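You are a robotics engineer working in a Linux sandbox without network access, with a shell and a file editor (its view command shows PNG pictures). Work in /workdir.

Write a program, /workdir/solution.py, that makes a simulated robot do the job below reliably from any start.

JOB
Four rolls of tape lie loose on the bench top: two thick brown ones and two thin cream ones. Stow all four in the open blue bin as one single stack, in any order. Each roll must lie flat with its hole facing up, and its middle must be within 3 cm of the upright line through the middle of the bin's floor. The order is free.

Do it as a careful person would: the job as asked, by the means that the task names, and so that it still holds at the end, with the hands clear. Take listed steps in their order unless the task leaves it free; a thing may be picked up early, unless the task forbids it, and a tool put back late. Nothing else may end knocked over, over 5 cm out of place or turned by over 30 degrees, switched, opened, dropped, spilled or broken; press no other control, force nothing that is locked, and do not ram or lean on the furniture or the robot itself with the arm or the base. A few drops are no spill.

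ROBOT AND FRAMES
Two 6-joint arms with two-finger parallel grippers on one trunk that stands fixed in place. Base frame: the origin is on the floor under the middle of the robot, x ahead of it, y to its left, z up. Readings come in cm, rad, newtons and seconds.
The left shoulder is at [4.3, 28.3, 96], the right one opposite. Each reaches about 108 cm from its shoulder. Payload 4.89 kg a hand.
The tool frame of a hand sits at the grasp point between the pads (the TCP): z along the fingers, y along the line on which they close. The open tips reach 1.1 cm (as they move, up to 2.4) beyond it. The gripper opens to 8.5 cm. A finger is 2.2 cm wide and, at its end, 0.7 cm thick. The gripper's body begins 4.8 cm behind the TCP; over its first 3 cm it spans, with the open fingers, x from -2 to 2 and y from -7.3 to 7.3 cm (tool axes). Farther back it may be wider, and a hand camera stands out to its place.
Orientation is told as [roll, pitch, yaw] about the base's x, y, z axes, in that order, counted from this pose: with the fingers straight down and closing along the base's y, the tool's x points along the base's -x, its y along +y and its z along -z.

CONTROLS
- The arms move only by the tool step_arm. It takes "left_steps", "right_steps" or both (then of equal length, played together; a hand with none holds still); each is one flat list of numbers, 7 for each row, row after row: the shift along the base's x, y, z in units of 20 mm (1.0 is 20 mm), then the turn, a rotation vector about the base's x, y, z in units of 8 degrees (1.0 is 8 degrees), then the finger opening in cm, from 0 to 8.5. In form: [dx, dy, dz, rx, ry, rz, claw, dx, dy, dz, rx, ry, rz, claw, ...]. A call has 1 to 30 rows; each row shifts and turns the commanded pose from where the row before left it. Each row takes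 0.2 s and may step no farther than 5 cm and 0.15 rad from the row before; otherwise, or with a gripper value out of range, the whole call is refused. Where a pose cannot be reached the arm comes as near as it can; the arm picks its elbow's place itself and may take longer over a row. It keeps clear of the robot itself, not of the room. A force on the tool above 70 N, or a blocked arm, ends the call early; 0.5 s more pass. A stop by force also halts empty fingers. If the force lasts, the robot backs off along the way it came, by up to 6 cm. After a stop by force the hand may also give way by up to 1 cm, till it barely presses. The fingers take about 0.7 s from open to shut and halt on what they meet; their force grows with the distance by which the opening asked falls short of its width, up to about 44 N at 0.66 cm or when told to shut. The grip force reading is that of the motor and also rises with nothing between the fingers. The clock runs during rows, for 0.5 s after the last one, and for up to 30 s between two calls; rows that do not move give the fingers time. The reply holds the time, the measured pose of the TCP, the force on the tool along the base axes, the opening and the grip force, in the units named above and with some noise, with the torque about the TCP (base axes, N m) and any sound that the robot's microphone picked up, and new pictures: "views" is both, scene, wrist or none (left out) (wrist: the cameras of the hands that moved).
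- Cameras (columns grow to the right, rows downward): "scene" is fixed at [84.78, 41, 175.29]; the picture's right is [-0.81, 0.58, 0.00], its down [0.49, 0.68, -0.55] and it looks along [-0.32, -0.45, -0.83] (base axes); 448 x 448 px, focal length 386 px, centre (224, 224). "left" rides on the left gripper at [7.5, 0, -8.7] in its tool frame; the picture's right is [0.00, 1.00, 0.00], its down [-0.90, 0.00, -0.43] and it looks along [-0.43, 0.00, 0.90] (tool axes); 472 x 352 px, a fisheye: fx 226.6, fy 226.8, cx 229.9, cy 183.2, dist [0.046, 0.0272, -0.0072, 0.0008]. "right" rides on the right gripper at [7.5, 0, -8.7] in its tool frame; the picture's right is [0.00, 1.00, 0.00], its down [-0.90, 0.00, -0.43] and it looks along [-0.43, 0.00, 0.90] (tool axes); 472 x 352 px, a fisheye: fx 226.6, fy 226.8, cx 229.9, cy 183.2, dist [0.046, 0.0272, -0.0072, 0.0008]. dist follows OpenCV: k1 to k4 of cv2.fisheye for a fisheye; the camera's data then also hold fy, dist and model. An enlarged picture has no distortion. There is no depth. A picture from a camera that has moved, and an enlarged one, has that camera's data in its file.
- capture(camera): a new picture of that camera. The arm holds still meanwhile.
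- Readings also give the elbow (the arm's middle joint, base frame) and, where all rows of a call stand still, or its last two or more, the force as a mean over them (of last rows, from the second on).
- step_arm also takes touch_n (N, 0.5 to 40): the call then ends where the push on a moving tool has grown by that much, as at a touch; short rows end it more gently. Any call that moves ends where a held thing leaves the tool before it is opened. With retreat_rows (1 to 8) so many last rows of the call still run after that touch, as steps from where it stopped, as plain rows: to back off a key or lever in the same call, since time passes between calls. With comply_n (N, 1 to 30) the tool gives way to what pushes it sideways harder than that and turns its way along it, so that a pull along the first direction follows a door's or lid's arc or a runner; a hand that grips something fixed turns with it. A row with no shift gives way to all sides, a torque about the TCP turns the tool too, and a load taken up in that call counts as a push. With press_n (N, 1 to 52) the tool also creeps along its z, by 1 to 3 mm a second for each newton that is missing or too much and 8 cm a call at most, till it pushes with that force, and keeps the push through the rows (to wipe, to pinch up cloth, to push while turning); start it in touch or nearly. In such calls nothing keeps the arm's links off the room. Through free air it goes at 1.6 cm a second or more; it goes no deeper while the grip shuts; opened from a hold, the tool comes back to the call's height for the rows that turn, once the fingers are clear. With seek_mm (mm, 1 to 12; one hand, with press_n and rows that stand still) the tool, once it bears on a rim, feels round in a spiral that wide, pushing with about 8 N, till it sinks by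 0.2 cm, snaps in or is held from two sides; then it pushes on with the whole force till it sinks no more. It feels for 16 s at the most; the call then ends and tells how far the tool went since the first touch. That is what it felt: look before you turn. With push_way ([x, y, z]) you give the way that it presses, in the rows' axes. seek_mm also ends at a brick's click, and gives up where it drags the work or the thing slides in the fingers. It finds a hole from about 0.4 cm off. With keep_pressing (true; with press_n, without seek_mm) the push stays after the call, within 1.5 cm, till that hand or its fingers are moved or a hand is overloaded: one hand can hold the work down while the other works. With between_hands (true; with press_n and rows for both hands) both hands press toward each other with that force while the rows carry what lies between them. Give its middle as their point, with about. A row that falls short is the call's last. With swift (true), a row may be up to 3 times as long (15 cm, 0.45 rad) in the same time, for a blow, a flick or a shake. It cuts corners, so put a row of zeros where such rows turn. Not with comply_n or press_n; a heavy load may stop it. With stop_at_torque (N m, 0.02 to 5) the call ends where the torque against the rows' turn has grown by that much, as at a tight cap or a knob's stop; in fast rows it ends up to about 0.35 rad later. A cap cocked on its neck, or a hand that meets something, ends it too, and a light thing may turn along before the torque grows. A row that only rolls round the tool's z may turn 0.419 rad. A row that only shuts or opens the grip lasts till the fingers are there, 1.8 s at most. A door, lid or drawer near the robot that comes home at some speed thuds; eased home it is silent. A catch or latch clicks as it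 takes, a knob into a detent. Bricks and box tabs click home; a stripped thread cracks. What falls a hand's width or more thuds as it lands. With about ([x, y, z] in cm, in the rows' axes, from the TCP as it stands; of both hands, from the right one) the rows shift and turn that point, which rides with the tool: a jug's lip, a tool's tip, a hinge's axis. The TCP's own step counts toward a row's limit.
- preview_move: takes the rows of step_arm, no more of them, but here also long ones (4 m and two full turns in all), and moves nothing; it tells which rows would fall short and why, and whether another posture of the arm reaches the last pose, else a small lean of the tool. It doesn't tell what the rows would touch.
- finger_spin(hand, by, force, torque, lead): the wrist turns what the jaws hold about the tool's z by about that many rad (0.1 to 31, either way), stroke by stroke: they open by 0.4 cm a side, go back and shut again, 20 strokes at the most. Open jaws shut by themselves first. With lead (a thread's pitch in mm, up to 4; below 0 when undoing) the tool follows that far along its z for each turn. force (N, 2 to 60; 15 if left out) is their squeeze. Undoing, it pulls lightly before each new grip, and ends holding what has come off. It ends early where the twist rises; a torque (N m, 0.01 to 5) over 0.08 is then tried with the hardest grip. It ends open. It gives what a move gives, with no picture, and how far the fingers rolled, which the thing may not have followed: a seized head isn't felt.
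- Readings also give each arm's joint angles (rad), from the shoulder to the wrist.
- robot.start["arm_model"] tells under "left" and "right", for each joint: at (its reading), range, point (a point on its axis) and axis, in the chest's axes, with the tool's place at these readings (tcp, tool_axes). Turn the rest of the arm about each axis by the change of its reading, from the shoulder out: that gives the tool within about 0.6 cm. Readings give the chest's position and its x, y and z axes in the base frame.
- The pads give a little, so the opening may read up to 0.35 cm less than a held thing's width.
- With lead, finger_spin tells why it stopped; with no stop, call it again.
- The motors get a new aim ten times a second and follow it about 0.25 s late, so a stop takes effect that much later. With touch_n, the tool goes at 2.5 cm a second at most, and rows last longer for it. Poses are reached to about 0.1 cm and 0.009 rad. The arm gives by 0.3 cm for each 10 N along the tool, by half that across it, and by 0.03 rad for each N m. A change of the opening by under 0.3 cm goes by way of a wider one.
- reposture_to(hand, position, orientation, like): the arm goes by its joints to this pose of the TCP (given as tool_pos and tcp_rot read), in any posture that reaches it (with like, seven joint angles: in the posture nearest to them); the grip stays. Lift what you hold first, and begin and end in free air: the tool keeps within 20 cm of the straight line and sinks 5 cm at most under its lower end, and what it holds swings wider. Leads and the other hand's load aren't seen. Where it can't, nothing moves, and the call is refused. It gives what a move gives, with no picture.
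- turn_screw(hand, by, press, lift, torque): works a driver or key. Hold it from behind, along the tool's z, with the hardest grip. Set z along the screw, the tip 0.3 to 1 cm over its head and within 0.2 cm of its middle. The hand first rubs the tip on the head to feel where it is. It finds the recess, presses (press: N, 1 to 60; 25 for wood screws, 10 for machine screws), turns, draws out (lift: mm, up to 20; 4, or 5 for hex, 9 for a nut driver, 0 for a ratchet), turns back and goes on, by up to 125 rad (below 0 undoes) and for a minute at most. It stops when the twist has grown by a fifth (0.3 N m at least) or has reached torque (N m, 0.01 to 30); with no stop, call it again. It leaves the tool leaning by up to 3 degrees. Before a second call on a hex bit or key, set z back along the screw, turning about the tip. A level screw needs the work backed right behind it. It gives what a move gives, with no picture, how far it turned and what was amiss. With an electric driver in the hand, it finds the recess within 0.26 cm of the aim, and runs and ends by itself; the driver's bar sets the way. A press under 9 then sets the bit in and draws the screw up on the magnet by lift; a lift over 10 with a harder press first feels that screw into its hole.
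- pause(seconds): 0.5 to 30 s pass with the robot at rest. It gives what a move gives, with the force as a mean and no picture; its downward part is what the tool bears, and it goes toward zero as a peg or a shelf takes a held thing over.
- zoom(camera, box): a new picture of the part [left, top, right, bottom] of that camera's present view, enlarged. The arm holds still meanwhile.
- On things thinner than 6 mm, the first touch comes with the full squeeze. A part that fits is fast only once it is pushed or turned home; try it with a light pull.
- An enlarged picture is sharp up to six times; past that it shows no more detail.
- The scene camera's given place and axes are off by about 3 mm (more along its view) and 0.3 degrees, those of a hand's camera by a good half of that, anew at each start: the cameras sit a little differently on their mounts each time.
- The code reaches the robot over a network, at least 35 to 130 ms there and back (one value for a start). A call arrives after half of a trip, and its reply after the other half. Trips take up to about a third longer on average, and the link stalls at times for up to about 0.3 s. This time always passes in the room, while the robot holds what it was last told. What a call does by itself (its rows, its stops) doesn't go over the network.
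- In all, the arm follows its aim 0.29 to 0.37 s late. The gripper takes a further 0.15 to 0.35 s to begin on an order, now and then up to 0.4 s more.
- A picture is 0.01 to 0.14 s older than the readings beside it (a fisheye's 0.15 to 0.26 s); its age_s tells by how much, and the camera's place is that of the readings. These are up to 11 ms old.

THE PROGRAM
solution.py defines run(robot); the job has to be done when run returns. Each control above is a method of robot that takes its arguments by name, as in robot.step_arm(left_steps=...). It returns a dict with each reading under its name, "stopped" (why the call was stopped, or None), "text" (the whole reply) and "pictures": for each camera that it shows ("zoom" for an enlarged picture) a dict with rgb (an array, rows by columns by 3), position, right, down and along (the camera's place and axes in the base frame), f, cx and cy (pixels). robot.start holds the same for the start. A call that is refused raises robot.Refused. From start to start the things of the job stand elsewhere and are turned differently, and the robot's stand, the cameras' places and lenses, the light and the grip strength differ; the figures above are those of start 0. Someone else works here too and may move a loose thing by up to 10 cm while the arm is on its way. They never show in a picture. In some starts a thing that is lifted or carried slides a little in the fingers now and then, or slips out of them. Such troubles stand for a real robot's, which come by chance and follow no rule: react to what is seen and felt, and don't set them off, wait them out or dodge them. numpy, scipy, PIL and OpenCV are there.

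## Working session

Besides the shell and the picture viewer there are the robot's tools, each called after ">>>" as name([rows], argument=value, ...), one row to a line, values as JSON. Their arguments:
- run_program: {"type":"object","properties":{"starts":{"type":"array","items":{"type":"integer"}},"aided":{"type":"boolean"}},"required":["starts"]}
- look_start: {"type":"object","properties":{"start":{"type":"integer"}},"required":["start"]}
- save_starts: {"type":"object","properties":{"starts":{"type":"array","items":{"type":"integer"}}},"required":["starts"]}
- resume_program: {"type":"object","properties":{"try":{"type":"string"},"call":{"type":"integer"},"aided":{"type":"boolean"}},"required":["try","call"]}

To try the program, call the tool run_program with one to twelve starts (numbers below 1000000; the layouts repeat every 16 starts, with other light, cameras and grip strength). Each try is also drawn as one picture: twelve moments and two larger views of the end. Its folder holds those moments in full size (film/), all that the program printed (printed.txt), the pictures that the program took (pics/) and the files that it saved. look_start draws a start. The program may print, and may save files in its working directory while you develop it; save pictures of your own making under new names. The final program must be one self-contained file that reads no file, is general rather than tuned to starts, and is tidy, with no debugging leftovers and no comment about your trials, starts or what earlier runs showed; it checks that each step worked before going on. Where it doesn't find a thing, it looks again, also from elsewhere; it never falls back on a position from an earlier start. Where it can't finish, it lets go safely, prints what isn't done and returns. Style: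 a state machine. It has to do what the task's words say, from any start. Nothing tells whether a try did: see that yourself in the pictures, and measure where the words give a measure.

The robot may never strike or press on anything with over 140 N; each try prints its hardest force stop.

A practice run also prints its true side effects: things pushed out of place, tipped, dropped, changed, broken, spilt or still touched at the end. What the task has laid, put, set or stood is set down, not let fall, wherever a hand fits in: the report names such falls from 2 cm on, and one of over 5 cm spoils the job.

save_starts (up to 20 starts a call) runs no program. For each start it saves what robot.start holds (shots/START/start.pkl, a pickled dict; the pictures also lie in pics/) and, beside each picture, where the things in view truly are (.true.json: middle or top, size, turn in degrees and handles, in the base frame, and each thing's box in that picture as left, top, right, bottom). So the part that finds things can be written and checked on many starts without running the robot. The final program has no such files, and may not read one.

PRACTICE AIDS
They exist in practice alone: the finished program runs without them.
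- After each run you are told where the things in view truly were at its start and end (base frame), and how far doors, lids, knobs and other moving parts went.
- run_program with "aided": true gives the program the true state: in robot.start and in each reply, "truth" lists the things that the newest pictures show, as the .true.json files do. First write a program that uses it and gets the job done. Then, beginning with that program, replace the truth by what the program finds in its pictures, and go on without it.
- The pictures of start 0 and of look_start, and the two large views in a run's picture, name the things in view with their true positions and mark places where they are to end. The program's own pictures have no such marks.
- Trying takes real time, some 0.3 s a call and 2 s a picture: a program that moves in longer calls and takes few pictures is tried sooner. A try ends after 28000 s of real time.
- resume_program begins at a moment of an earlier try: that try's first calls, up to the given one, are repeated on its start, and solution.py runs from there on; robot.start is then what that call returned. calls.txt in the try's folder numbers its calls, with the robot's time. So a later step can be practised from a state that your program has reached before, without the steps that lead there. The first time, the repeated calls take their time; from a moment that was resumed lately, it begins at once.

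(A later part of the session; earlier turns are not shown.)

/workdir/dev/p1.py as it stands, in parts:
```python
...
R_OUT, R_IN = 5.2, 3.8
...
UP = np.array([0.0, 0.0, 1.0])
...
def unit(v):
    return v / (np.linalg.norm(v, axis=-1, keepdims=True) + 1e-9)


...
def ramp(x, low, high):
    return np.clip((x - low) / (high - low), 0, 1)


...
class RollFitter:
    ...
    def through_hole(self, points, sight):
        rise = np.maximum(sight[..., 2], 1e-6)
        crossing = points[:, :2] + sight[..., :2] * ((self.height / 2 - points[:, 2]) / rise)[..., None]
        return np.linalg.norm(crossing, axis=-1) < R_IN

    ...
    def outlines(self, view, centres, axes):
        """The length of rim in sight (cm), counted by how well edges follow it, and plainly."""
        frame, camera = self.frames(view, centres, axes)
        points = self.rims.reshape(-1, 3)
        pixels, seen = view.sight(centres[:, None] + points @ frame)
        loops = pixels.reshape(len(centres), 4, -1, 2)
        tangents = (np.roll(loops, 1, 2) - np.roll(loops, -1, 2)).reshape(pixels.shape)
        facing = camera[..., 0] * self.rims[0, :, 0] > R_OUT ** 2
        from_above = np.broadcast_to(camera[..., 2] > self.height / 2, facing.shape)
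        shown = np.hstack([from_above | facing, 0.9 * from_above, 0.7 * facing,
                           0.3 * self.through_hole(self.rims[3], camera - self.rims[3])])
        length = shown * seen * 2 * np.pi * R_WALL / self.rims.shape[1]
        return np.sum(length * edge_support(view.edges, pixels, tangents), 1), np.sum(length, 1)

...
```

```bash
cd /workdir && cat dev/p2.py
```

```text
# ---------------------------------------------------------------- planning

HANDS = {"left": 1, "right": -1}
HEADROOM = 3.0          # between what is carried and the highest thing on the bench
LEAST_GAP = 0.3         # between the hand and anything that it must not touch
PINCH_RADIUS = 4.4      # where flat pads close on the curved wall
PINCH_WIDTH = 1.55
RELEASE = 1.4           # how much the fingers open to let go
NUDGE = 5.0             # how far a roll is dragged to free it


class Arm:
    """What one arm can reach. Poses are a TCP position and tool axes, one or many."""

    def __init__(self, start, hand):
        model = start["arm_model"][hand]
        chest, origin = np.array(start["chest axes"]).T, np.array(start["chest position"])
        base, shoulder, _, elbow, first, second, flange = np.array(model["point"]) @ chest.T + origin
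        across, roll_axis = unit(chest @ model["axis"][1]), unit(chest @ model["axis"][6])
        third = flange + roll_axis * ((second - flange) @ roll_axis)
        self.base = np.append(base[:2], shoulder[2])
        self.upper, self.fore, self.wrist = (np.linalg.norm(np.cross(link, across))
                                             for link in (elbow - shoulder, first - elbow, third - second))
        self.offset = (third - base) @ across
        self.tool = np.linalg.norm(chest @ model["tcp"] + origin - third)

    def heading(self, position, axes):
        """The direction of the upright plane in which the arm bends."""
        x, y, _ = np.moveaxis(position - self.tool * axes[..., 2] - self.base, -1, 0)
        return np.arctan2(y, x) - np.arcsin(np.clip(self.offset / np.hypot(x, y), -1, 1))

    def posture(self, position, axes):
        """The cost of holding poses (infinite out of reach), and points along the forearm and wrist."""
        ahead, across, _ = np.moveaxis(yawed(self.heading(position, axes)), -1, 0)
        x, y, z = np.moveaxis(axes, -1, 0)
        link = unit(np.cross(z, across))
        third = position - self.tool * z
        second = third - self.wrist * link
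        first = second - self.offset * across
        span = np.linalg.norm(first - self.base, axis=-1)
        bend = np.arccos(np.clip((span ** 2 - self.upper ** 2 - self.fore ** 2) / (2 * self.upper * self.fore), -1, 1))
        spin = np.abs(np.arctan2(np.sum(y * link, -1), -np.sum(x * link, -1)))
        rise = np.arctan2(self.fore * np.sin(bend), self.upper + self.fore * np.cos(bend))
        elbow = self.base + self.upper * (turn(-across * rise[..., None]) @ unit(first - self.base)[..., None])[..., 0]
        links = np.stack([*np.linspace(elbow, first, 8), (first + second) / 2, second, third], -2)
        fine = (bend > 0.25) & (bend < 2.6) & (spin < 2.6) & (np.abs(np.sum(z * across, -1)) < 0.8)
        return np.where(fine, 0.25 * spin + 2 * np.maximum(0.6 - bend, 0), np.inf), links

    def outward(self, position, angle):
        """The turn that points the fingers away from the arm's base, which adds to its reach."""
        return turn(np.cross(unit((position - self.base) * [1, 1, 0]), UP) * np.asarray(angle)[..., None])

    def raised(self, position, axes, shape, pivot, level):
        """Poses above given ones with a shape (tool frame) over a level, leaning as needed; and their cost."""
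        centre = position + axes @ pivot
        high, high_axes, cost = position.copy(), axes.copy(), np.full(len(position), np.inf)
        for lean in np.radians(np.arange(0, 31, 5)):
            leaned = self.outward(position, lean) @ axes
            lifted = centre - leaned @ pivot
            lifted[:, 2] = np.maximum(level - (leaned[:, 2] @ shape.T).min(1), position[:, 2] + 5)
            take = np.isinf(cost) & np.isfinite(self.posture(lifted, leaned)[0])
            high[take], high_axes[take], cost[take] = lifted[take], leaned[take], 2 * lean
            if np.isfinite(cost).all():
                break
        return high, high_axes, cost

    def viewpoint(self, target, distance, least_lean=0):
        """A pose from which the hand's camera has a point in plain view, or None."""
        upright = yawed(self.heading(target, DOWNWARD)) @ DOWNWARD
        for lean in np.radians(np.arange(least_lean, 46, 5)):
            axes = self.outward(target, lean) @ upright
            position = target - axes @ (CAMERA_PLACE + distance * unit(np.array([-0.17, 0, 1])))
            if np.isfinite(self.posture(position, axes)[0]):
                return position, axes
        return None


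@dataclass
class Grip:
    """A way to hold a roll."""
    held: Roll          # the roll in the tool frame
    width: float        # the opening once the fingers have shut
    depth: float        # how far the fingertips reach over the roll
    cost: float


def grips_for(height):
    """Pinches of the wall, one finger in the hole, and for a roll on its edge pinches across its faces."""
    reach, grips = finger_reach(PINCH_WIDTH), []
    depths = (3.2, 2.6, 1.7) if height == THICK else (1.65, 1.2)
    for side in (1, -1):
        for depth in depths:
            for slant in np.radians([0, 10, -10, 20, -20, 30, -30, 40, -40, 55, -55]):
                axes = turn([0, -slant, 0]) @ DOWNWARD
                tip = [0.6 * depth * np.sin(slant), side * PINCH_RADIUS, height / 2 - depth + 1.1 * abs(np.sin(slant))]
                held = Roll(height, np.zeros(3), UP).relative(tip - reach * axes[:, 2], axes)
                grips.append(Grip(held, PINCH_WIDTH, depth, 4 * abs(slant) + 3 * (depths[0] / depth - 1)))
        for depth in (2.0, 1.2):
            held = Roll(height, (finger_reach(height) - depth + R_OUT) * UP, np.array([0.0, side, 0.0]))
            grips.append(Grip(held, height, depth, 3 * (2.0 / depth - 1)))
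    return sorted(grips, key=lambda grip: grip.cost)


@dataclass
class Pick:
    """How to take a roll: the hand comes from high by way of near to the pose, and lifts back to high."""
    hand: str
    roll: Roll
    grip: Grip
    opening: float
    pose: tuple
    near: tuple
    high: tuple
    cost: float
    direct: bool = False    # whether this grip can also put the roll on the stack


@dataclass
class Put:
    """How to set a held roll down: the hand goes from high to the pose, where the roll touches."""
    pose: tuple
    high: tuple
    roll: Roll
    cost: float = 0.0


def combinations(*choices):
    return [grid.ravel() for grid in np.meshgrid(*choices)]


def cheapest(costs, checks, limit):
    """The candidate with the least cost under a limit, or None. Checks add costs, for as few as need them."""
    order, best = np.argsort(costs), None
    for start in range(0, len(order), 32):
        batch = order[start:start + 32]
        totals = costs[batch]
        if totals[0] >= limit:
            break
        for check in checks:
            hopeful = totals < limit
            if hopeful.any():
                totals[hopeful] += check(batch[hopeful])
        if totals.min() < limit:
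            best, limit = batch[totals.argmin()], totals.min()
    return best, limit


def place_points(points, position, axes):
    return position[:, None] + points @ axes.transpose(0, 2, 1)


def crowding(gap):
    """The cost of passing something by a gap."""
    return np.where(gap < LEAST_GAP, np.inf, 2 * np.maximum(1.4 - gap, 0))


def gap_to(things, points):
    """For each set of points, its least distance to any of some things, as far as that is small."""
    gap, low, high = np.full(len(points), np.inf), points.min(0).min(0), points.max(0).max(0)
    for thing in things:
        if np.linalg.norm(np.clip(thing.centre, low, high) - thing.centre) < thing.radius + 7:
            gap = np.minimum(gap, thing.distance(points).min(1))
    return gap


class Bench:
    """What is known to be where, and how to move among it."""

    def __init__(self, start):
        self.arms = {hand: Arm(start, hand) for hand in HANDS}
        self.bin, self.bin_seen, self.stack, self.loose = None, False, [], []
        ticks = [np.arange(a, b) for a, b in BENCH_AREA.T]
        self.cells = np.stack(np.meshgrid(*ticks, [BENCH_Z], indexing="ij"), -1)[:, :, 0]
        self.room = np.zeros(self.cells.shape[:2])
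        self.failed_grasps = []

    def things(self, *but):
        rolls = [roll for roll in self.stack + self.loose if roll not in but]
        return rolls if self.bin is None else [self.bin] + rolls

    def missing(self):
        """The heights of the rolls whose places aren't known."""
        heights = [THICK, THICK, THIN, THIN]
        for roll in self.stack + self.loose:
            heights.remove(roll.height)
        return heights

    def stack_level(self):
        return BENCH_Z + BIN_FLOOR + sum(roll.height for roll in self.stack)

    def clear_level(self, *but):
        return HEADROOM + max([BENCH_Z + BIN_HEIGHT] + [roll.top for roll in self.stack + self.loose if roll not in but])

    def set_bin(self, found):
        """Take a new place for the bin. If it has really moved, the stack has gone with it."""
        if self.bin is not None and np.abs(self.bin.local(found.centre)).max() > 1.0:
            self.stack = [roll.relative(self.bin.centre, self.bin.axes).moved(found.centre, found.axes)
                          for roll in self.stack]
        self.bin, self.bin_seen = found, True

    def in_bin(self, roll):
        return self.bin.covers(roll.centre, 1.5)

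    def buried(self, roll):
        """Whether another loose roll lies on this one."""
        return any(other.centre[2] > roll.centre[2] + 0.5
                   and np.linalg.norm((other.centre - roll.centre)[:2]) < 2 * R_OUT - 1.5 for other in self.loose)

    def next_rolls(self):
        """The rolls to choose from: those astray in the bin, else brown ones, which the hand can set deepest."""
        free = [roll for roll in self.loose if not self.buried(roll)]
        return ([roll for roll in free if self.in_bin(roll)] or [roll for roll in free if roll.height == THICK]
                or free)

    def fits_on_stack(self, roll):
        offsets = [np.linalg.norm((roll.centre - point)[:2])
                   for point in [self.bin.centre] + [below.centre for below in self.stack[-1:]]]
        return roll.tilt < FLAT and abs(roll.bottom - self.stack_level()) < 0.3 and max(offsets) < 2.2

    def adopt(self):
        """Count as stacked every loose roll that lies where the next one belongs."""
        for roll in sorted(self.loose, key=lambda roll: roll.centre[2]):
            if self.fits_on_stack(roll):
                self.loose.remove(roll)
                self.stack.append(roll)

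    def map_room(self, views):
        """For each cell of the bench, the distance to whatever else lies on it, or to its edge."""
        bare, seen_at_all = 0, False
        for view in views:
            view.expect(self.things())
            pixels, seen = view.sight(self.cells)
            bare, seen_at_all = np.maximum(bare, seen * sample(view.bare, pixels)), seen_at_all | seen
        taken = (seen_at_all & (bare < 0.4)).astype(np.uint8)
        taken = cv2.morphologyEx(taken, cv2.MORPH_OPEN, np.ones((2, 2), np.uint8))
        self.room = cv2.distanceTransform(1 - taken, cv2.DIST_L2, 5)

    def room_at(self, points):
        index = np.clip(np.rint(points[..., :2] - BENCH_AREA[0]).astype(int), 0, np.array(self.room.shape) - 1)
        return self.room[index[..., 0], index[..., 1]]

    def hazard(self, arm, shape, position, axes, things):
        """The cost of having the hand, with this shape, and its arm in some poses."""
        points = place_points(shape, position, axes)
        cost, links = arm.posture(position, axes)
        gap = np.minimum(gap_to(things, points), gap_to(things, links) - 5.0)
        gap[(points[..., 2].min(1) < BENCH_Z + 0.15) | (links[..., 2].min(1) < BENCH_Z + 7)] = 0
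        over_clutter = (points[..., 2] < BENCH_Z + 7) & (self.room_at(points) < 2)
        return cost + crowding(gap) + 4 * over_clutter.mean(1)

    def plan_pick(self, hand, roll, grip, limit):
        """The best way for one hand to take a roll with a given grip, or None."""
        arm, others = self.arms[hand], self.things(roll)
        for slack, extra in ((2.4, 0.0), (1.3, 1.5)):
            opening = grip.width + slack
            shape = hand_points(opening)
            clock, lean = combinations(np.radians(np.arange(0, 360, 15)), np.radians([0, 10, -10]))
            axes = roll.axes @ yawed(clock) @ grip.held.frame.T
            tip = finger_reach(grip.width) - grip.depth / 2
            pinch = roll.centre + axes @ (tip * UP - grip.held.centre)
            axes = turn(axes[:, :, 0] * lean[:, None]) @ axes
            position = pinch - tip * axes[:, :, 2]
            back = position - axes[:, :, 2] * (grip.depth + 2.2)
            slope = np.arccos(np.clip(-axes[:, 2, 2], -1, 1))
            carried = np.vstack([shape, grip.held.outline()])
            high, high_axes, costs = arm.raised(position, axes, carried, grip.held.centre, self.clear_level(roll))
            costs += np.where(slope < np.radians(56), 1.5 * slope + 15 * np.abs(lean) + extra, np.inf)
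            costs[np.isinf(arm.posture(position, axes)[0])] = np.inf
            for failed in self.failed_grasps:
                costs += 3 * (np.linalg.norm(position - failed, axis=1) < 2.5)

            def fits(i):
                stops = [place_points(shape, p[i], axes[i]) for p in (position, back, (back + high) / 2)]
                clear = np.all([gap_to([roll], stop) > 0.1 for stop in stops], 0)
                return np.where(clear & (gap_to(others, stops[2]) > LEAST_GAP), 0, np.inf)

            checks = [lambda i, p=p: self.hazard(arm, shape, p[i], axes[i], others) for p in (position, back)]
            i, cost = cheapest(costs, checks + [fits], limit)
            if i is not None:
                return Pick(hand, roll, grip, opening, (position[i], axes[i]), (back[i], axes[i]),
                            (high[i], high_axes[i]), cost)
        return None

    def follow(self, pick, roll):
        """The same pick for a roll that lies a little elsewhere, or None if it doesn't suit there."""
        change = swing(pick.roll.axis, roll.axis * np.copysign(1, roll.axis @ pick.roll.axis))
        if np.linalg.norm(roll.centre - pick.roll.centre) > 1.2 or np.linalg.norm(change) > np.radians(8):
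            return None
        pose, near = [(roll.centre + turn(change) @ (position - pick.roll.centre), turn(change) @ axes)
                      for position, axes in (pick.pose, pick.near)]
        cost = self.hazard(self.arms[pick.hand], hand_points(pick.opening), pose[0][None], pose[1][None],
                           self.things(roll))
        return replace(pick, roll=roll, pose=pose, near=near) if np.isfinite(cost[0]) else None

    def plan_put(self, pick, held, start, spots, spot_costs, most_tilt, things, limit=np.inf):
        """The best way from a start pose to set a held roll down with its underside at one of some spots, or None."""
        arm, shape = self.arms[pick.hand], hand_points(pick.grip.width + RELEASE)
        spot, yaw, lean, ease, face = combinations(np.arange(len(spots)), np.radians(np.arange(0, 360, 10)),
                                                   np.radians([0, 4, 8]), np.radians([0, 26, 34]), [1, -1])
        axes = yawed(yaw) @ turn(swing(np.outer(face, DOWNWARD @ held.axis), UP)) @ DOWNWARD
        axes = arm.outward(spots[spot], lean) @ turn(unit(swing(axes[:, :, 2], -UP)) * ease[:, None]) @ axes
        tilt = np.arccos(np.minimum(np.abs((axes @ held.axis)[:, 2]), 1))
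        keep = (tilt < most_tilt) & (axes[:, 2, 2] < -0.4)
        spot, axes, tilt = spot[keep], axes[keep], tilt[keep]
        centre = spots[spot] + np.outer(R_OUT * np.sin(tilt) + held.height / 2 * np.cos(tilt), UP)
        position = centre - axes @ held.centre
        swivel = Rotation.from_matrix(axes @ start[1].T).magnitude()
        costs = spot_costs[spot] + 20 * tilt + 0.2 * swivel + 0.01 * np.linalg.norm(position - start[0], axis=1)
        costs[np.isinf(arm.posture(position, axes)[0])] = np.inf
        carried, level = np.vstack([shape, held.outline()]), self.clear_level()

        def way_down(i):
            high, high_axes, cost = arm.raised(position[i], axes[i], carried, held.centre, level)
            for part in (0.08, 0.25, 0.5):
                stop = between((position[i], axes[i]), (high, high_axes), part)
                cost[gap_to(things, place_points(carried, *stop)) < LEAST_GAP] = np.inf
            return cost

        i, cost = cheapest(costs, [lambda i: self.hazard(arm, shape, position[i], axes[i], things), way_down], limit)
        if i is None:
            return None
        high, high_axes, _ = arm.raised(position[[i]], axes[[i]], carried, held.centre, level)
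        return Put((position[i], axes[i]), (high[0], high_axes[0]), held.moved(position[i], axes[i]), cost)

    def plan_stacking(self, pick, held, start, limit=np.inf):
        """How to put a held roll on the stack. It may sit a little off the middle to make room for the hand."""
        below = self.bin.local(self.stack[-1].centre) if self.stack else np.zeros(3)
        along = np.clip(below[0] + np.array([0, 0.6, -0.6] if self.stack else [0, 0.8, -0.8, 1.5, -1.5]), -1.5, 1.5)
        spots = self.bin.centre + np.outer(along, self.bin.axes[:, 0]) + 0.5 * below[1] * self.bin.axes[:, 1]
        spots[:, 2] = self.stack_level()
        costs = 0.5 * np.abs(along) + (0.3 * np.abs(along - below[0]) if self.stack else 0)
        things = self.things(pick.roll, *self.stack)
        return self.plan_put(pick, held, start, spots, costs, np.radians(9), things, limit)

    def plan_setting_aside(self, pick, held, start):
        """How to lay a held roll on free bench, where the arm that is nearer the bin can take it."""
        spots = self.cells[::3, ::3].reshape(-1, 3)
        nearer = min(self.arms.values(), key=lambda arm: np.linalg.norm(arm.base - self.bin.centre))
        free = np.minimum(self.room_at(spots), gap_to(self.things(), spots[:, None] + UP) - 1.5)
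        costs = 0.02 * np.linalg.norm(spots - start[0], axis=1) + 0.5 * np.maximum(14 - free, 0)
        for arm in (nearer, self.arms[pick.hand]):
            costs += 0.3 * np.maximum(np.linalg.norm(spots - arm.base, axis=1) - 76, 0)
        costs[(free < R_OUT + 1.5) | (spots[:, 0] < self.cells[self.room > 4][:, 0].min() + 10)] = np.inf
        best = np.argsort(costs)[:12]
        return self.plan_put(pick, held, start, spots[best], costs[best], np.radians(40), self.things())

    def plan_for(self, roll):
        """The best way to take a roll, or None. One that may have upset others in the bin isn't stacked at once."""
        best, detour = None, 12.0
        to_stack = not self.in_bin(roll) or not any(map(self.in_bin, self.things(roll)[1:]))
        for grip in grips_for(roll.height):
            for hand in HANDS:
                limit = (np.inf if best is None else best.cost) - grip.cost - (0 if to_stack else detour)
                pick = self.plan_pick(hand, roll, grip, limit) if limit > 0 else None
                if pick is None:
                    continue
                put = None
                if to_stack and grip.width == PINCH_WIDTH:
                    put = self.plan_stacking(pick, grip.held, pick.high, min(limit - pick.cost, detour))
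                pick.direct = put is not None
                pick.cost += grip.cost + (put.cost if pick.direct else detour + 3 * (grip.width != PINCH_WIDTH))
                if best is None or pick.cost < best.cost:
                    best = pick
        return best

    def plan_nudge(self, roll):
        """How to drag a roll toward free room by a fingertip on its top: the hand, its start pose and the way."""
        way = unit((self.bin.centre - roll.centre) * [1, 1, 0]) * (1 if self.bin.covers(roll.centre) else -1)
        if roll.tilt > np.radians(45):
            level_axis = unit(roll.axis * [1, 1, 0])
            way = level_axis * np.copysign(1, level_axis @ way)
        face = roll.centre + (R_WALL * circle(24) + roll.height / 2 * UP) @ roll.axes.T
        rim = roll.centre + R_OUT * circle(72) @ roll.axes.T
        points = rim if roll.tilt > np.radians(45) else face
        touch = points[np.argmax(points[:, 2] + 0.02 * points @ way)]
        axes = yawed(np.radians(np.arange(0, 360, 15))) @ DOWNWARD
        position = np.tile(touch + finger_reach(0) * UP, (len(axes), 1))
        options = []
        for hand, arm in self.arms.items():
            costs = np.max([self.hazard(arm, hand_points(0), position + shift, axes, [self.bin])
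                            for shift in (0 * UP, NUDGE * way - UP, 8 * UP)], 0)
            options.append((costs.min(), hand, (position[0], axes[costs.argmin()]), way))
        cost, *plan = min(options, key=lambda option: option[0])
        return plan if np.isfinite(cost) else None


def between(start, end, part):
    """The poses part of the way from some poses to others."""
    whole = Rotation.from_matrix(end[1] @ np.swapaxes(start[1], -1, -2)).as_rotvec()
    return start[0] + part * (end[0] - start[0]), turn(part * whole) @ start[1]
```

```bash
cd /workdir && sed -n 1,330p dev/p3.py
```

```text
# ---------------------------------------------------------------- doing

WIDE = 8.5
PARK = np.array([48.0, 42.0, 126.0])        # for the left hand; the right one's is opposite
LOOKOUTS = [(68, 12), (68, -12), (72, 45), (72, -52), (100, 12), (100, -12), (100, 42), (100, -45)]
MOST_PICKS, MOST_STEPS = 30, 400


class Hands:
    """Moves the hands, takes pictures and keeps the newest readings."""

    def __init__(self, robot, arms):
        self.robot, self.arms, self.reading = robot, arms, robot.start
        self.opening = dict.fromkeys(HANDS, WIDE)
        self.wood = {}

    def pose(self, hand):
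        turned = Rotation.from_euler("xyz", self.reading[hand + "_tcp_rot"]).as_matrix()
        return np.array(self.reading[hand + "_tool_pos"], float), turned @ DOWNWARD

    def width(self, hand):
        return self.reading[hand + "_width"]

    def play(self, hands, steps, **options):
        """Play rows of shifts and turns (cm, rad); tell whether they ran to their end."""
        steps = steps / np.repeat([2.0, np.radians(8)], 3)
        for start in range(0, len(steps), 30):
            rows = {hand + "_steps": np.insert(steps[start:start + 30], 6, self.opening[hand], 1).ravel().tolist()
                    for hand in hands}
            self.reading = self.robot.step_arm(**rows, **options)
            if self.reading["stopped"]:
                return False
        return True

    def lean_and_yaw(self, hand, pose):
        """An orientation as a lean and a yaw, the yaw counted so that the wrist stays within its range."""
        lean, heading = swing(-UP, pose[1][:, 2]), self.arms[hand].heading(*pose)
        x, y, _ = (turn(-lean) @ pose[1] @ DOWNWARD)[:, 0]
        return np.append(lean, heading + wrap(np.arctan2(y, x) - heading))

    def distance(self, hand, pose):
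        return np.linalg.norm(self.pose(hand)[0] - pose[0])

    def move(self, hand, pose, pace=4.0, pivot=(0, 0, 0), **options):
        """Go to a pose with a point of the tool on a straight line, pace cm a row; tell whether it got there."""
        ends = self.pose(hand), pose
        first, last = (self.lean_and_yaw(hand, end) for end in ends)
        start, stop = (position + axes @ pivot for position, axes in ends)
        swivel = np.linalg.norm((last - first)[:3]) + abs(last[3] - first[3])
        count = int(max(np.linalg.norm(stop - start) / pace, swivel / 0.14)) + 1
        angles = np.linspace(first, last, count + 1)
        axes = turn(angles[:, :3]) @ yawed(angles[:, 3]) @ DOWNWARD
        shifts = np.diff(np.linspace(start, stop, count + 1) - axes @ pivot, axis=0)
        turns = Rotation.from_matrix(axes[1:] @ axes[:-1].transpose(0, 2, 1)).as_rotvec()
        return self.play([hand], np.hstack([shifts, turns]), **options) and self.distance(hand, pose) < 1.2

    def creep(self, hand, pose):
        """Go to a pose slowly, and stop at a touch."""
        return self.move(hand, pose, 0.5, touch_n=5)

    def touch_down(self, hand, depth):
        """Go down very slowly, by depth at most; tell whether something was touched."""
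        self.move(hand, above(self.pose(hand), -depth), 0.12, touch_n=3)
        return bool(self.reading["stopped"])

    def grip(self, hand, opening):
        self.opening[hand] = float(np.clip(opening, 0, WIDE))
        self.play([hand], np.zeros((3, 6)))

    def visit(self, hand, pose):
        """Take an empty hand to a pose high over the bench."""
        self.opening[hand] = WIDE
        if self.distance(hand, pose) > 1.2:
            self.move(hand, pose)

    def park(self, hand):
        self.visit(hand, (PARK * [1, HANDS[hand], 1], DOWNWARD))

    def make_way_for(self, hand):
        for other in HANDS:
            if other != hand:
                self.park(other)

    def look(self, *hands, scene=False):
        self.play(hands, np.zeros((2, 6)), views="both" if scene else "wrist")
        views = []
        for camera, picture in self.reading["pictures"].items():
            fingers = finger_boxes(self.width(camera)).placed(*self.pose(camera)) if camera in HANDS else None
            views.append(View(picture, self.wood.get(camera), fingers))
            self.wood[camera] = views[-1].wood
        return views

    def look_at(self, target, distance):
        """Views of a point from the nearer hand that can get one."""
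        for hand in sorted(HANDS, key=lambda hand: np.linalg.norm(self.arms[hand].base - target)):
            pose = self.arms[hand].viewpoint(target, distance)
            if pose is not None:
                self.make_way_for(hand)
                self.visit(hand, pose)
                return self.look(hand)
        return []


def above(pose, height):
    return pose[0] + height * UP, pose[1]


class State(Enum):
    SURVEY = auto()         # look over the whole bench
    FIND_BIN = auto()
    FIND_ROLLS = auto()
    SEARCH = auto()         # look from another place for what is missing
    CHOOSE = auto()
    MAKE_ROOM = auto()      # for a roll that no grip fits
    APPROACH = auto()
    AIM = auto()
    GRASP = auto()
    LIFT = auto()
    CARRY = auto()
    PLACE = auto()
    RELEASE = auto()
    RECOVER = auto()        # free the hand and get it clear, to take stock anew
    FINISH = auto()


class Job:
    """The state machine. Each state is a method of its name that returns the next state."""

    def __init__(self, robot):
        self.robot, self.bench = robot, Bench(robot.start)
        self.hands = Hands(robot, self.bench.arms)
        self.views, self.lookouts = [], []
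        self.surveyed = False       # whether nothing was touched since the last survey
        self.hand = "left"          # the hand at work
        self.held = None            # the roll in it, in the tool frame
        self.pick = self.put = None
        self.to_stack = False
        self.picks = self.tries = self.nudges = 0

    def run(self):
        state = State.SURVEY
        for _ in range(MOST_STEPS):
            if state is State.FINISH:
                break
            try:
                state = getattr(self, state.name.lower())()
            except self.robot.Refused as refusal:
                print(f"A call was refused: {refusal}")
                state = State.FINISH if state is State.RECOVER else State.RECOVER
        self.finish()

    @property
    def pose(self):
        return self.hands.pose(self.hand)

    # Taking stock.

    def survey(self):
        for hand, side in HANDS.items():
            self.hands.visit(hand, self.bench.arms[hand].viewpoint(np.array([80, 27 * side, BENCH_Z]), 47, 15))
        self.views, self.lookouts = self.hands.look(*HANDS, scene=True), list(LOOKOUTS)
        self.bench.loose, self.surveyed = [], True
        return State.FIND_BIN

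    def find_bin(self):
        bench = self.bench
        fitter = BinFitter(self.views)
        found = fitter.find(*BENCH_AREA)
        if fitter.quality(found) < 0.25:
            bench.bin_seen = False
            return State.SEARCH
        for along in (-8, 0, 8):
            self.views += self.hands.look_at(found.centre + found.axes @ [along, 0, 5], 34)
        bench.set_bin(BinFitter(self.views).refine(found.pose)[0])
        return State.FIND_ROLLS

    def find_rolls(self):
        bench = self.bench
        for _ in range(4):
            for height in bench.missing():
                roll = RollFitter(height, self.views, bench.things()).locate(*BENCH_AREA)
                if roll is not None:
                    bench.loose.append(roll)
            if self.top_is_there():
                break
        bench.adopt()
        bench.map_room(self.views)
        return State.SEARCH if bench.missing() else State.CHOOSE

    def top_is_there(self):
        """Check the top of the stack. It is counted as loose if it has shifted, and as missing if it has gone."""
        bench = self.bench
        if not bench.stack:
            return True
        top = bench.stack.pop()
        fitter = RollFitter(top.height, self.views, bench.things())
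        roll = fitter.settle(fitter.track(top)[0])
        if fitter.doubts(roll):
            return False
        bench.loose.append(roll if fitter.believes(roll) else top)
        bench.adopt()
        return True

    def search(self):
        if not self.lookouts:
            return State.CHOOSE if self.bench.bin_seen else State.FINISH
        self.views += self.hands.look_at(np.array([*self.lookouts.pop(0), BENCH_Z]), 42)
        return State.FIND_ROLLS if self.bench.bin_seen else State.FIND_BIN

    def choose(self):
        bench = self.bench
        self.picks += 1
        if not bench.loose or self.picks > MOST_PICKS:
            return State.FINISH if self.surveyed else State.SURVEY
        picks = [pick for pick in map(bench.plan_for, bench.next_rolls()) if pick is not None]
        if not picks:
            return State.MAKE_ROOM if self.surveyed else State.SURVEY
        self.pick = min(picks, key=lambda pick: pick.cost)
        return State.APPROACH

    def make_room(self):
        """Take the top off the stack if that is what hems the roll in; otherwise drag the roll."""
        bench = self.bench
        roll = max(bench.next_rolls(), key=lambda roll: roll.top)
        nudge = bench.plan_nudge(roll)
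        if bench.in_bin(roll) and bench.stack and (nudge is None or self.nudges % 2):
            self.nudges += 1
            bench.loose.append(bench.stack.pop())
            self.pick = bench.plan_for(bench.loose[-1])
            if self.pick is not None:
                return State.APPROACH
            bench.stack.append(bench.loose.pop())
        if nudge is None:
            return State.SURVEY
        self.hand, pose, way = nudge
        self.nudges, self.surveyed = self.nudges + 1, False
        self.hands.make_way_for(self.hand)
        self.hands.opening[self.hand] = 0.0
        self.hands.move(self.hand, above(pose, bench.clear_level() - roll.top))
        if self.hands.creep(self.hand, above(pose, 1.0)) and self.hands.touch_down(self.hand, 2.5):
            self.hands.play([self.hand], np.tile([*(way * NUDGE / 15), 0, 0, 0], (15, 1)), press_n=4)
        return State.RECOVER

    # Taking a roll.

    def approach(self):
        self.hand, self.tries, self.surveyed = self.pick.hand, 0, False
        self.hands.make_way_for(self.hand)
        self.hands.opening[self.hand] = self.pick.opening
        self.hands.move(self.hand, self.pick.high)
        if self.hands.creep(self.hand, self.pick.near):
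            return State.AIM
        self.bench.failed_grasps.append(self.pick.pose[0])
        return State.RECOVER

    def relocate(self, roll):
        """Look for a loose roll around its last known place, and note where it is now. None if it has gone."""
        fitter = RollFitter(roll.height, self.hands.look(self.hand), self.bench.things(roll))
        found = fitter.locate(roll.centre[:2] - 13, roll.centre[:2] + 13, roll)
        if found is None:
            return roll if fitter.hides(roll) else None
        self.bench.loose[self.bench.loose.index(roll)] = found
        return found

    def aim(self):
        """Correct the pick by a close look, until a look finds the roll where the hand is aiming."""
        expected = self.pick.roll
        roll = self.relocate(expected)
        pick = None if roll is None else self.bench.follow(self.pick, roll)
        self.tries += 1
        if pick is None or self.tries > 4:
            print(f"The {expected.name} isn't where it was; looking again.")
            return self.withdraw(roll or expected)
        self.pick = pick
        if not self.hands.creep(self.hand, pick.near):
            return self.withdraw(roll)
        return State.GRASP if np.linalg.norm(roll.centre - expected.centre) < 0.45 else State.AIM

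    def withdraw(self, roll):
        """Give up a pick, and look for its roll from higher up."""
        self.bench.failed_grasps.append(self.pick.pose[0])
        if self.hands.opening[self.hand] == 0:
            self.hands.grip(self.hand, self.pick.opening)
        self.hands.creep(self.hand, self.pick.near)
        self.hands.move(self.hand, self.pick.high)
        seen = self.relocate(roll) is not None
        return State.CHOOSE if seen and not self.bench.in_bin(roll) else State.SURVEY

    def holding(self):
        width = self.pick.grip.width
        return width - 0.6 < self.hands.width(self.hand) < width + 1.0

    def grasp(self):
        pick = self.pick
        around = self.hands.creep(self.hand, pick.pose)
        if not around and self.hands.distance(self.hand, pick.pose) < 0.5:
            position, axes = self.pose
            around = self.hands.move(self.hand, (position - 0.4 * axes[:, 2], axes))
        if around:
            self.hands.grip(self.hand, 0)
            self.held = pick.roll.relative(*self.pose)
            if self.holding() and self.check_held():
                self.bench.loose.remove(pick.roll)
                return State.LIFT
        print(f"The fingers didn't get the {pick.roll.name}; trying again.")
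        self.held = None
        return self.withdraw(pick.roll)

    def check_held(self, views=None):
        """See how the roll sits in the fingers, where it may have slid. False if it doesn't show as it should."""
        views, pose = views or self.hands.look(self.hand), self.pose
        fitter = RollFitter(self.held.height, views, self.bench.things(self.pick.roll))
        guess = self.held.moved(*pose)
        if fitter.hides(guess):
            return True
        roll = fitter.track(guess, guess.shifted(-UP))[0]
        held = roll.relative(*pose)
        if not fitter.believes(roll) or abs(held.centre[1] - self.held.centre[1]) > 1.0:
            return False
        if np.linalg.norm(held.centre - self.held.centre) > 0.5 or abs(held.axis @ self.held.axis) < np.cos(0.06):
            self.held = held
        return True

    def grip_depth(self):
        """How far the fingertips still reach over the held roll."""
        offset = self.held.centre - finger_reach(self.pick.grip.width) * UP
        along = offset @ self.held.axis
        if self.pick.grip.width != PINCH_WIDTH:
```

```bash
cd /workdir && sed -n 330,800p dev/p3.py; cat dev/wrap.py dev/drops.py dev/lg.sh
```

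```text
        if self.pick.grip.width != PINCH_WIDTH:
            return R_OUT - np.linalg.norm(offset - along * self.held.axis)
        return self.held.height / 2 - along * np.sign(self.held.axis[2])

    def lose(self):
        print(f"The {self.held.name} slipped out of the fingers; looking for it.")
        self.held = None
        return State.RECOVER

    def bring(self, pose, pace, **options):
        """Move the held roll on a straight line."""
        return self.hands.move(self.hand, pose, pace, self.held.centre, **options)

    def lift(self):
        pick = self.pick
        free = self.bring(pick.high, 0.5, touch_n=12) if self.bench.in_bin(pick.roll) else self.bring(pick.high, 2.5)
        if self.holding():
            self.check_held()
        if not self.holding():
            return self.lose()
        self.to_stack, self.tries = pick.direct, 0
        if free and self.grip_depth() > 0.6:
            return State.CARRY
        print(f"The {pick.roll.name} isn't safely held; putting it back.")
        return self.put_back()

    def put_back(self):
        pick = self.pick
        self.bench.failed_grasps.append(pick.pose[0])
        self.put, self.to_stack, self.tries = Put(pick.pose, pick.high, pick.roll), False, 2
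        return State.PLACE

    # Setting it down.

    def plan_put(self):
        """Plan the put from the present pose: on the stack if that was meant and still works, else aside."""
        put = self.bench.plan_stacking(self.pick, self.held, self.pose) if self.to_stack else None
        self.to_stack = put is not None
        self.put = put or self.bench.plan_setting_aside(self.pick, self.held, self.pose)

    def check_bin(self, views):
        """Follow the bin if the views show that it isn't where it was."""
        bench = self.bench
        rolls = bench.things()[1:] + [self.held.moved(*self.pose)]
        fitter = BinFitter(views, rolls)
        if fitter.quality(fitter.refine(bench.bin.pose, 0.4, 5.0)[0]) < 0.3:
            fitter = BinFitter(self.hands.look(self.hand, scene=True), rolls)
            found = fitter.find(bench.bin.centre[:2] - 20, bench.bin.centre[:2] + 20)
            if fitter.quality(found) > max(0.3, fitter.quality(bench.bin) + 0.1):
                print("The bin has been moved.")
                bench.set_bin(found)

    def carry(self):
        self.plan_put()
        for _ in range(3):
            if self.put is None:
                break
            self.bring(self.put.high, 3.0)
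            views = self.hands.look(self.hand)
            if not self.holding():
                return self.lose()
            self.check_held(views)
            if self.to_stack:
                self.check_bin(views)
            self.plan_put()
            if self.put is not None and np.linalg.norm(self.put.high[0] - self.pose[0]) < 2.5:
                break
        if self.put is not None:
            return State.PLACE
        self.bring(self.pick.high, 3.0)
        return self.put_back()

    def place(self):
        put, hands = self.put, self.hands
        if self.pose[0][2] > put.high[0][2] - 2.5:
            self.bring(put.high, 2.0)
        if self.holding() and self.bring(above(put.pose, 1.5), 0.5, touch_n=5):
            hands.touch_down(self.hand, 3.0)
        touched = bool(hands.reading["stopped"])
        if self.holding():
            self.check_held()
        if not self.holding():
            return self.lose()
        roll = self.held.moved(*self.pose)
        astray = np.linalg.norm((roll.centre - put.roll.centre)[:2]) > 1.6
        self.tries += 1
        if touched and (self.tries > 2 or abs(roll.bottom - put.roll.bottom) < 1.0 and not astray):
            return State.RELEASE
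        if self.tries > 2:
            return State.RECOVER
        print(f"The {roll.name} didn't come to rest where it should; lifting it again.")
        self.bring(put.high, 0.5, touch_n=12)
        self.to_stack = self.to_stack and self.tries < 2
        return State.CARRY if self.holding() else self.lose()

    def let_go(self):
        """Open, and draw the fingers off the roll."""
        position, axes = self.pose
        way = UP if self.pick.grip.width == PINCH_WIDTH else -axes[:, 2]
        self.hands.grip(self.hand, self.hands.width(self.hand) + RELEASE)
        self.held = None
        self.hands.move(self.hand, (position + way * (self.pick.grip.depth + 1.5), axes), 1.0)

    def release(self):
        roll = self.held.moved(*self.pose)
        self.let_go()
        if not self.to_stack:
            return State.RECOVER
        self.hands.move(self.hand, self.put.high, 2.5)
        self.bench.loose.append(roll)
        found = self.relocate(roll)
        self.bench.adopt()
        return State.CHOOSE if found in self.bench.stack else State.SURVEY

    def recover(self):
        if self.held is not None:
            self.hands.creep(self.hand, above(self.pose, BENCH_Z - 1 - self.held.moved(*self.pose).bottom))
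            self.let_go()
        position, axes = self.pose
        if position[2] < self.bench.clear_level() + 3:
            if self.hands.opening[self.hand] == 0 and self.hands.width(self.hand) > 0.3:
                self.hands.grip(self.hand, self.hands.width(self.hand) + RELEASE)
            high, high_axes, _ = self.bench.arms[self.hand].raised(
                position[None], axes[None], hand_points(WIDE), np.zeros(3), self.bench.clear_level())
            self.hands.move(self.hand, (high[0], high_axes[0]), 1.0)
        return State.SURVEY

    def finish(self):
        try:
            self.recover()
            for hand in HANDS:
                self.hands.park(hand)
        except self.robot.Refused as refusal:
            print(f"The hands could not be parked: {refusal}")
        left = 4 - len(self.bench.stack)
        if left == 0:
            print("Done: the four rolls are stacked in the bin.")
        elif not self.bench.bin_seen:
            print("Not done: the bin wasn't found.")
        else:
            print(f"Not done: {left} of the rolls not stacked, {len(self.bench.missing())} of them not found.")


def run(robot):
    Job(robot).run()


# ================================================================ DEV WRAPPER (not part of the final program)
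import builtins, pickle, time, traceback
LOG = open('log.txt', 'a')
def log(*a): builtins.print(*a, file=LOG, flush=True)
def print(*a): log('  >>', *a); builtins.print(*a)
def fmt(r): return 'None' if r is None else f"{r.height}@{np.round(r.centre,1).tolist()}/{np.degrees(r.tilt):.0f}"
CTX = dict(state='', n=0, truth=[], job=None)
def terr(r):
    T = [t for t in CTX['truth'] if 'tape' in t['name'] and abs(t['size'][2]-r.height) < .1]
    if not T: return ''
    t = min(T, key=lambda t: np.linalg.norm(np.array(t['centre'])-r.centre))
    return f"(err {np.round(r.centre-t['centre'],1).tolist()} true tilt {t['tilt']})"
class Spy:
    def __init__(s, robot): s.r = robot; s.start = robot.start; s.Refused = robot.Refused
    def step_arm(s, **kw):
        kw = HOOK(s, kw) or kw
        res = s.r.step_arm(**kw); CTX['n'] += 1
        h = 'left' if 'left_steps' in kw else 'right'
        if res.get('pictures'):
            CTX['truth'] = res.get('truth', []); pickle.dump(res, open(f"{CTX['n']:03d}_{CTX['state']}.pkl", 'wb'))
        opt = {k: v for k, v in kw.items() if 'steps' not in k}
        short = [l for l in res['text'].split('\n') if any(w in l for w in ('short', 'sound', 'heard', 'thud', 'reach'))]
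        if res['stopped'] or short or VERBOSE:
            log(f"     #{CTX['n']} {h[0]} t{res['time']} n{len(kw[h+'_steps'])//7}", opt, res[h+'_tool_pos'], 'w', res[h+'_width'], 'F', res[h+'_wrist_force'], (res['stopped'] or '')[:60], [l[:150] for l in short] or '')
        return res
VERBOSE = False
def HOOK(spy, kw): return None
def spy_on(name):
    f = getattr(Job, name)
    def g(self):
        CTX['state'] = name; t0 = time.process_time(); out = f(self); b = self.bench; x = ''
        if name == 'find_bin' and b.bin is not None:
            T = [t for t in CTX['truth'] if t['name'] in ('parts bin', 'blue bin')]
            x = f"bin {np.round(b.bin.pose[:2],1).tolist()} {np.degrees(wrap(b.bin.pose[2])):.0f}" + (f" true {T[0].get('centre', T[0].get('top'))[:2]} {np.degrees(wrap(np.radians(T[0]['yaw']-90))):.0f}" if T else '')
        if name in ('find_rolls', 'release'): x = 'stack ' + ' '.join(map(fmt, b.stack)) + (terr(b.stack[-1]) if b.stack else '') + ' loose ' + ' '.join(map(fmt, b.loose))
        if name in ('choose', 'make_room') and out is State.APPROACH:
            p = self.pick; x = f"{p.hand} {fmt(p.roll)} w{p.grip.width} d{p.grip.depth} slope {np.degrees(np.arccos(min(1,-p.pose[1][2,2]))):.0f} cost {p.cost:.1f} direct {p.direct}"
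        if name == 'aim': x = fmt(self.pick.roll) + terr(self.pick.roll)
        if name in ('grasp', 'lift', 'carry', 'place') and self.held is not None:
            r = self.held.moved(*self.pose); x = f"{fmt(r)}{terr(r)} depth {self.grip_depth():.1f} w {self.hands.width(self.hand)}"
            if name == 'carry' and self.put: x += f" put {fmt(self.put.roll)} cost {self.put.cost:.1f} stack {self.to_stack}"
        log(f"#{CTX['n']} t{self.hands.reading['time']:.0f} {name} -> {out and out.name} [{time.process_time()-t0:.1f}s] {x}")
        return out
    setattr(Job, name, g)
for st in State: spy_on(st.name.lower())
def run(robot):
    try:
        CTX['job'] = Job(Spy(robot)); CTX['job'].run()
    except Exception:
        log(traceback.format_exc()); raise
DROP = dict(rng=None, left=3, seen=set())
def HOOK(spy, kw):
    job = CTX['job']
    if DROP['rng'] is None: DROP['rng'] = np.random.default_rng(int(spy.start['pictures']['scene']['rgb'].sum()))
    rng = DROP['rng']; key = 'left_steps' if 'left_steps' in kw else 'right_steps'
    if job is None or job.held is None or not job.to_stack or CTX['state'] != 'carry' or DROP['left'] == 0: return None
    rows = np.array(kw[key]).reshape(-1, 7)
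    if len(rows) < 4 or job.picks in DROP['seen']: return None
    end = job.pose[0] + 2 * rows[:, :3].sum(0)
    if np.linalg.norm(end - job.put.high[0]) > 1: return None
    DROP['seen'].add(job.picks)
    if rng.random() > 0.5: return None
    DROP['left'] -= 1
    left = np.cumsum(np.linalg.norm(rows[::-1, :3], axis=1) * 2)[::-1]
    k = int(np.argmax(left <= max(rng.uniform(0, 19), left[-1])))
    rows[k:, 6] = 3.2
    log('DELIBERATE DROP, stack', len(job.bench.stack), 'cm before end', round(left[k], 1))
    spy.r.step_arm(**{key: rows.ravel().tolist()})
    return {key: [0] * 7 + [0] * 7}
#!/bin/bash
# compact log: lg.sh run start [n lines after first drop]
grep -v -e "survey ->" -e "find_bin ->" -e "approach -> AIM" -e "touch_n': 3" -e "recover -> SURVEY" -e ">>" runs/$1_start$2/log.txt | sed -e 's/ \[[0-9.]*s\]//' -e 's/, /,/g' -e 's/true tilt/tt/' -e 's/ t[0-9]* / /' | awk -v n=${3:-25} -v pat="${4:-DELIB|left the tool}" '$0~pat{f=1} f&&c++<n' | cut -c1-190
```

```bash
cd /workdir && sed -n 312,350p dev/p1.py; cat dev/t8.py; cat dev/vis.py; ls runs | tail -30
```

```text
    def project(self, points):
        x, y, z = np.moveaxis((points - self.position) @ self.axes, -1, 0)
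        if self.fisheye is None:
            scale = 1 / np.maximum(z, 1e-3)
        else:
            radius = np.sqrt(x * x + y * y) + 1e-6
            scale = self.bend(np.minimum(np.arctan2(radius, z), 1.5)) / radius
        return np.stack([x * scale, y * scale], -1) * self.focal + self.middle

    def pixel_rays(self):
        """The direction in the base frame of each block of two by two pixels."""
        grid = np.dstack(np.meshgrid(*(np.arange(0.5, n, 2) for n in self.size)))
        plane = (grid - self.middle) / self.focal
        radius = np.linalg.norm(plane, axis=-1, keepdims=True)
        table = np.linspace(0, 1.5, 300)
        angle = np.interp(radius, np.tan(table) if self.fisheye is None else self.bend(table), table)
        return np.dstack([unit(plane) * np.sin(angle), np.cos(angle)]) @ self.axes.T

    def bench_colour(self, light):
        grid = np.dstack(np.meshgrid(np.arange(60, 110.0), np.arange(-45, 45.0), [BENCH_Z])).reshape(1, -1, 3)
        found = sample(light, self.project(grid))[0]
        warm = found[(found[:, 0] - found[:, 2] > 0.12) & (found[:, 1] > 3.5)]
        return np.median(warm if len(warm) > 50 else light.reshape(-1, 3), axis=0)

    def expect(self, things):
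        """Note what known things hide and explain, so that only the rest counts as evidence."""
        depth, explained = np.minimum(self.hand_depth, 1e3), self.suits["bench"]
        for thing in things:
            own = thing.depth(self.position, self.rays)
            nearer = cv2.resize((own < depth).astype(np.float32), self.size)
            suits = self.suits["bin" if isinstance(thing, Bin) else CORE[thing.height]]
            depth, explained = np.minimum(depth, own), explained + nearer * (suits - explained)
        self.free_depth = cv2.resize(depth.astype(np.float32), self.size, interpolation=cv2.INTER_NEAREST)
        self.gain = {name: self.suits[name] - explained for name in ("brown", "core", "cream")}

    def sight(self, points):
        """Where points show in the picture, and whether nothing known hides them."""
        pixels = self.project(points)
from vis import *
ims=[]
def load(R,n,wood): return list(views_of(pickle.load(open(glob.glob(f'{R}{n:03d}_*.pkl')[0],'rb')),wood).values())
for s,first,aims in((49,30,(40,43)),(62,116,(126,129)),(53,25,())):
    R=f'runs/008_start{s}/'; fs=sorted(glob.glob(R+'*.pkl'))
    wood={c:v.wood for c,v in views_of(pickle.load(open(fs[0],'rb'))).items()}
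    ns=[int(f.split('/')[-1][:3]) for f in fs]; i=min(range(len(ns)),key=lambda k:abs(ns[k]-first) if 'survey' in fs[k] else 999)
    V=[v for n in ns[i:i+4] for v in load(R,n,wood)]
    b=BinFitter(V).find(*BENCH_AREA); r0=RollFitter(THICK,V,[b]).find_any(b.centre[:2]-12,b.centre[:2]+12)[0]; print(s,b.local(r0.centre).round(1),(r0.axis@b.axes).round(2))
    ims+=[draw(V[4],[r0],None)]
    for n in (ns[i+4:i+6] if aims else ()):
        v=load(R,n,wood); F=RollFitter(THICK,v,[b]); r=F.locate(r0.centre[:2]-13,r0.centre[:2]+13,r0); t,sc=F.track(r0)
        print(n,'locate',r and (r.centre-r0.centre).round(1),'track',(t.centre-r0.centre).round(1),round(np.degrees(np.arccos(abs(t.axis@r0.axis)))),round(sc),np.round(F.support(t),2),F.believes(t),'prior',F.score(r0.centre[None],r0.axis[None]).round(),np.round(F.support(r0),2))
        ims.append(draw(v[0],[r0],None))
    if not aims: ims+=[draw(V[3],[r0],None),draw(V[5],[r0],None)]
mont(ims,3)
import sys,pickle,glob,time; sys.path.insert(0,'/workdir/dev')
from p1 import *; from mont import mont
def pose(d,h): return np.array(d[h+'_tool_pos']),Rotation.from_euler('xyz',d[h+'_tcp_rot']).as_matrix()@DOWNWARD
def views_of(d,wood={}):
    V={}
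    for c,p in d['pictures'].items():
        V[c]=View(p,wood.get(c),None if c=='scene' else finger_boxes(d[c+'_width']).placed(*pose(d,c))); V[c].rgb=p['rgb']
    return V
def true_bin(d):
    for t in d['truth']:
        if t['name'] in('parts bin','blue bin'): return Bin(*t.get('centre',t.get('top'))[:2],np.radians(t['yaw']-90))
def true_rolls(d): return [(t['size'][2],np.array(t['centre']),t['tilt']) for t in d['truth'] if 'tape' in t['name']]
def draw(v,rolls=(),b=None,S=1):
    im=cv2.resize(v.rgb,None,fx=S,fy=S,interpolation=cv2.INTER_CUBIC)
    m=cv2.resize((v.hand_depth==0).astype(np.uint8),im.shape[1::-1]); cs,_=cv2.findContours(m,cv2.RETR_LIST,cv2.CHAIN_APPROX_NONE); cv2.drawContours(im,cs,-1,(0,255,255),1)
    for r in rolls:
        if r is None: continue
        for rad,z in((R_OUT,.5),(R_IN,.5),(R_OUT,-.5)):
            u=(v.project(r.centre+(rad*circle(48)+z*r.height*UP)@r.axes.T)+.5)*S-.5
            for x in u.astype(int):
                if abs(x).max()<5000: cv2.circle(im,tuple(x),1,(255,0,0) if z>0 else (0,255,0),-1)
    if b is not None:
        for x in ((v.project(b.centre+BinFitter([]).points@b.axes.T)+.5)*S-.5).astype(int):
            if abs(x).max()<5000: cv2.circle(im,tuple(x),1,(255,255,0),-1)
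    return im
005_start20
005_start7
005_start8
005_start9
006_start0
006_start2
007_start33
007_start35
007_start36
007_start37
007_start38
007_start39
007_start40
007_start42
007_start43
007_start44
007_start45
007_start47
008_start47
008_start48
008_start49
008_start50
008_start51
008_start52
008_start53
008_start54
008_start55
008_start56
008_start57
008_start62
```

```bash
cd /workdir && python3 dev/t8.py > /tmp/before.txt 2>&1; python3 - <<'E'
import re
s=open('dev/p1.py').read()
old=s[s.index("        facing = camera[..., 0] * self.rims[0, :, 0]"):s.index("        length = shown * seen")]
new='''        facing = camera[..., 0] * self.rims[0, :, 0] > R_OUT ** 2
        # Seen from near the plane of its face, a roll's rims run together and count only once.
        rise = unit(camera - self.height / 2 * UP)[..., 2] * np.ones(facing.shape)
        shown = np.hstack([np.maximum(ramp(rise, 0.02, 0.1), facing), 0.9 * ramp(rise, 0.08, 0.3), 0.7 * facing,
                           0.3 * self.through_hole(self.rims[3], camera - self.rims[3])])
'''
s=s.replace(old,new); open('dev/p1.py','w').write(s)
E
python3 dev/t8.py; cat /tmp/before.txt
```

```text
49 [5.9 0.3 5.5] [-0.  1.  0.]
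40 locate None track [ 0.3 -0.1 -0.4] 12 39 [ 0.21 45.61] False prior [31.] [ 0.56 18.02]
43 locate [ 0.1 -0.  -0.1] track [ 0.1 -0.  -0.1] 0 38 [ 0.67 22.53] True prior [38.] [ 0.68 21.03]
62 [-5.6  0.3  5.5] [-0.57 -0.82  0.  ]
126 locate None track [ 0.1  0.  -0. ] 0 34 [ 0.79 19.53] False prior [28.] [ 0.49 19.53]
129 locate [ 0.3 -0.  -0.1] track [ 0.3  0.  -0.1] 0 36 [ 0.66 22.53] True prior [29.] [ 0.41 22.53]
53 [0.  3.4 5.9] [ 0.09 -1.    0.01]
49 [5.9 0.7 5.6] [0.01 1.   0.09]
40 locate [-0.1  0.6  0.1] track [-0.1  0.6  0.1] 9 65 [ 0.75 59.11] True prior [29.] [ 0.46 18.02]
43 locate [ 0.2 -0.2  0. ] track [-0.2  0.6 -0. ] 9 68 [ 0.74 60.61] True prior [35.] [ 0.56 21.03]
62 [-5.6  0.4  5.5] [0.56 0.83 0.  ]
126 locate [-0.3  1.  -0.3] track [-0.4 -0.5 -0. ] 9 50 [ 0.49 61.76] True prior [27.] [ 0.43 19.53]
129 locate [ 0.2 -0.2  0. ] track [ 0.2 -0.2  0. ] 3 65 [ 0.7 63. ] True prior [28.] [ 0.38 22.53]
53 [0.  3.5 5.9] [ 0.09 -1.    0.  ]
```

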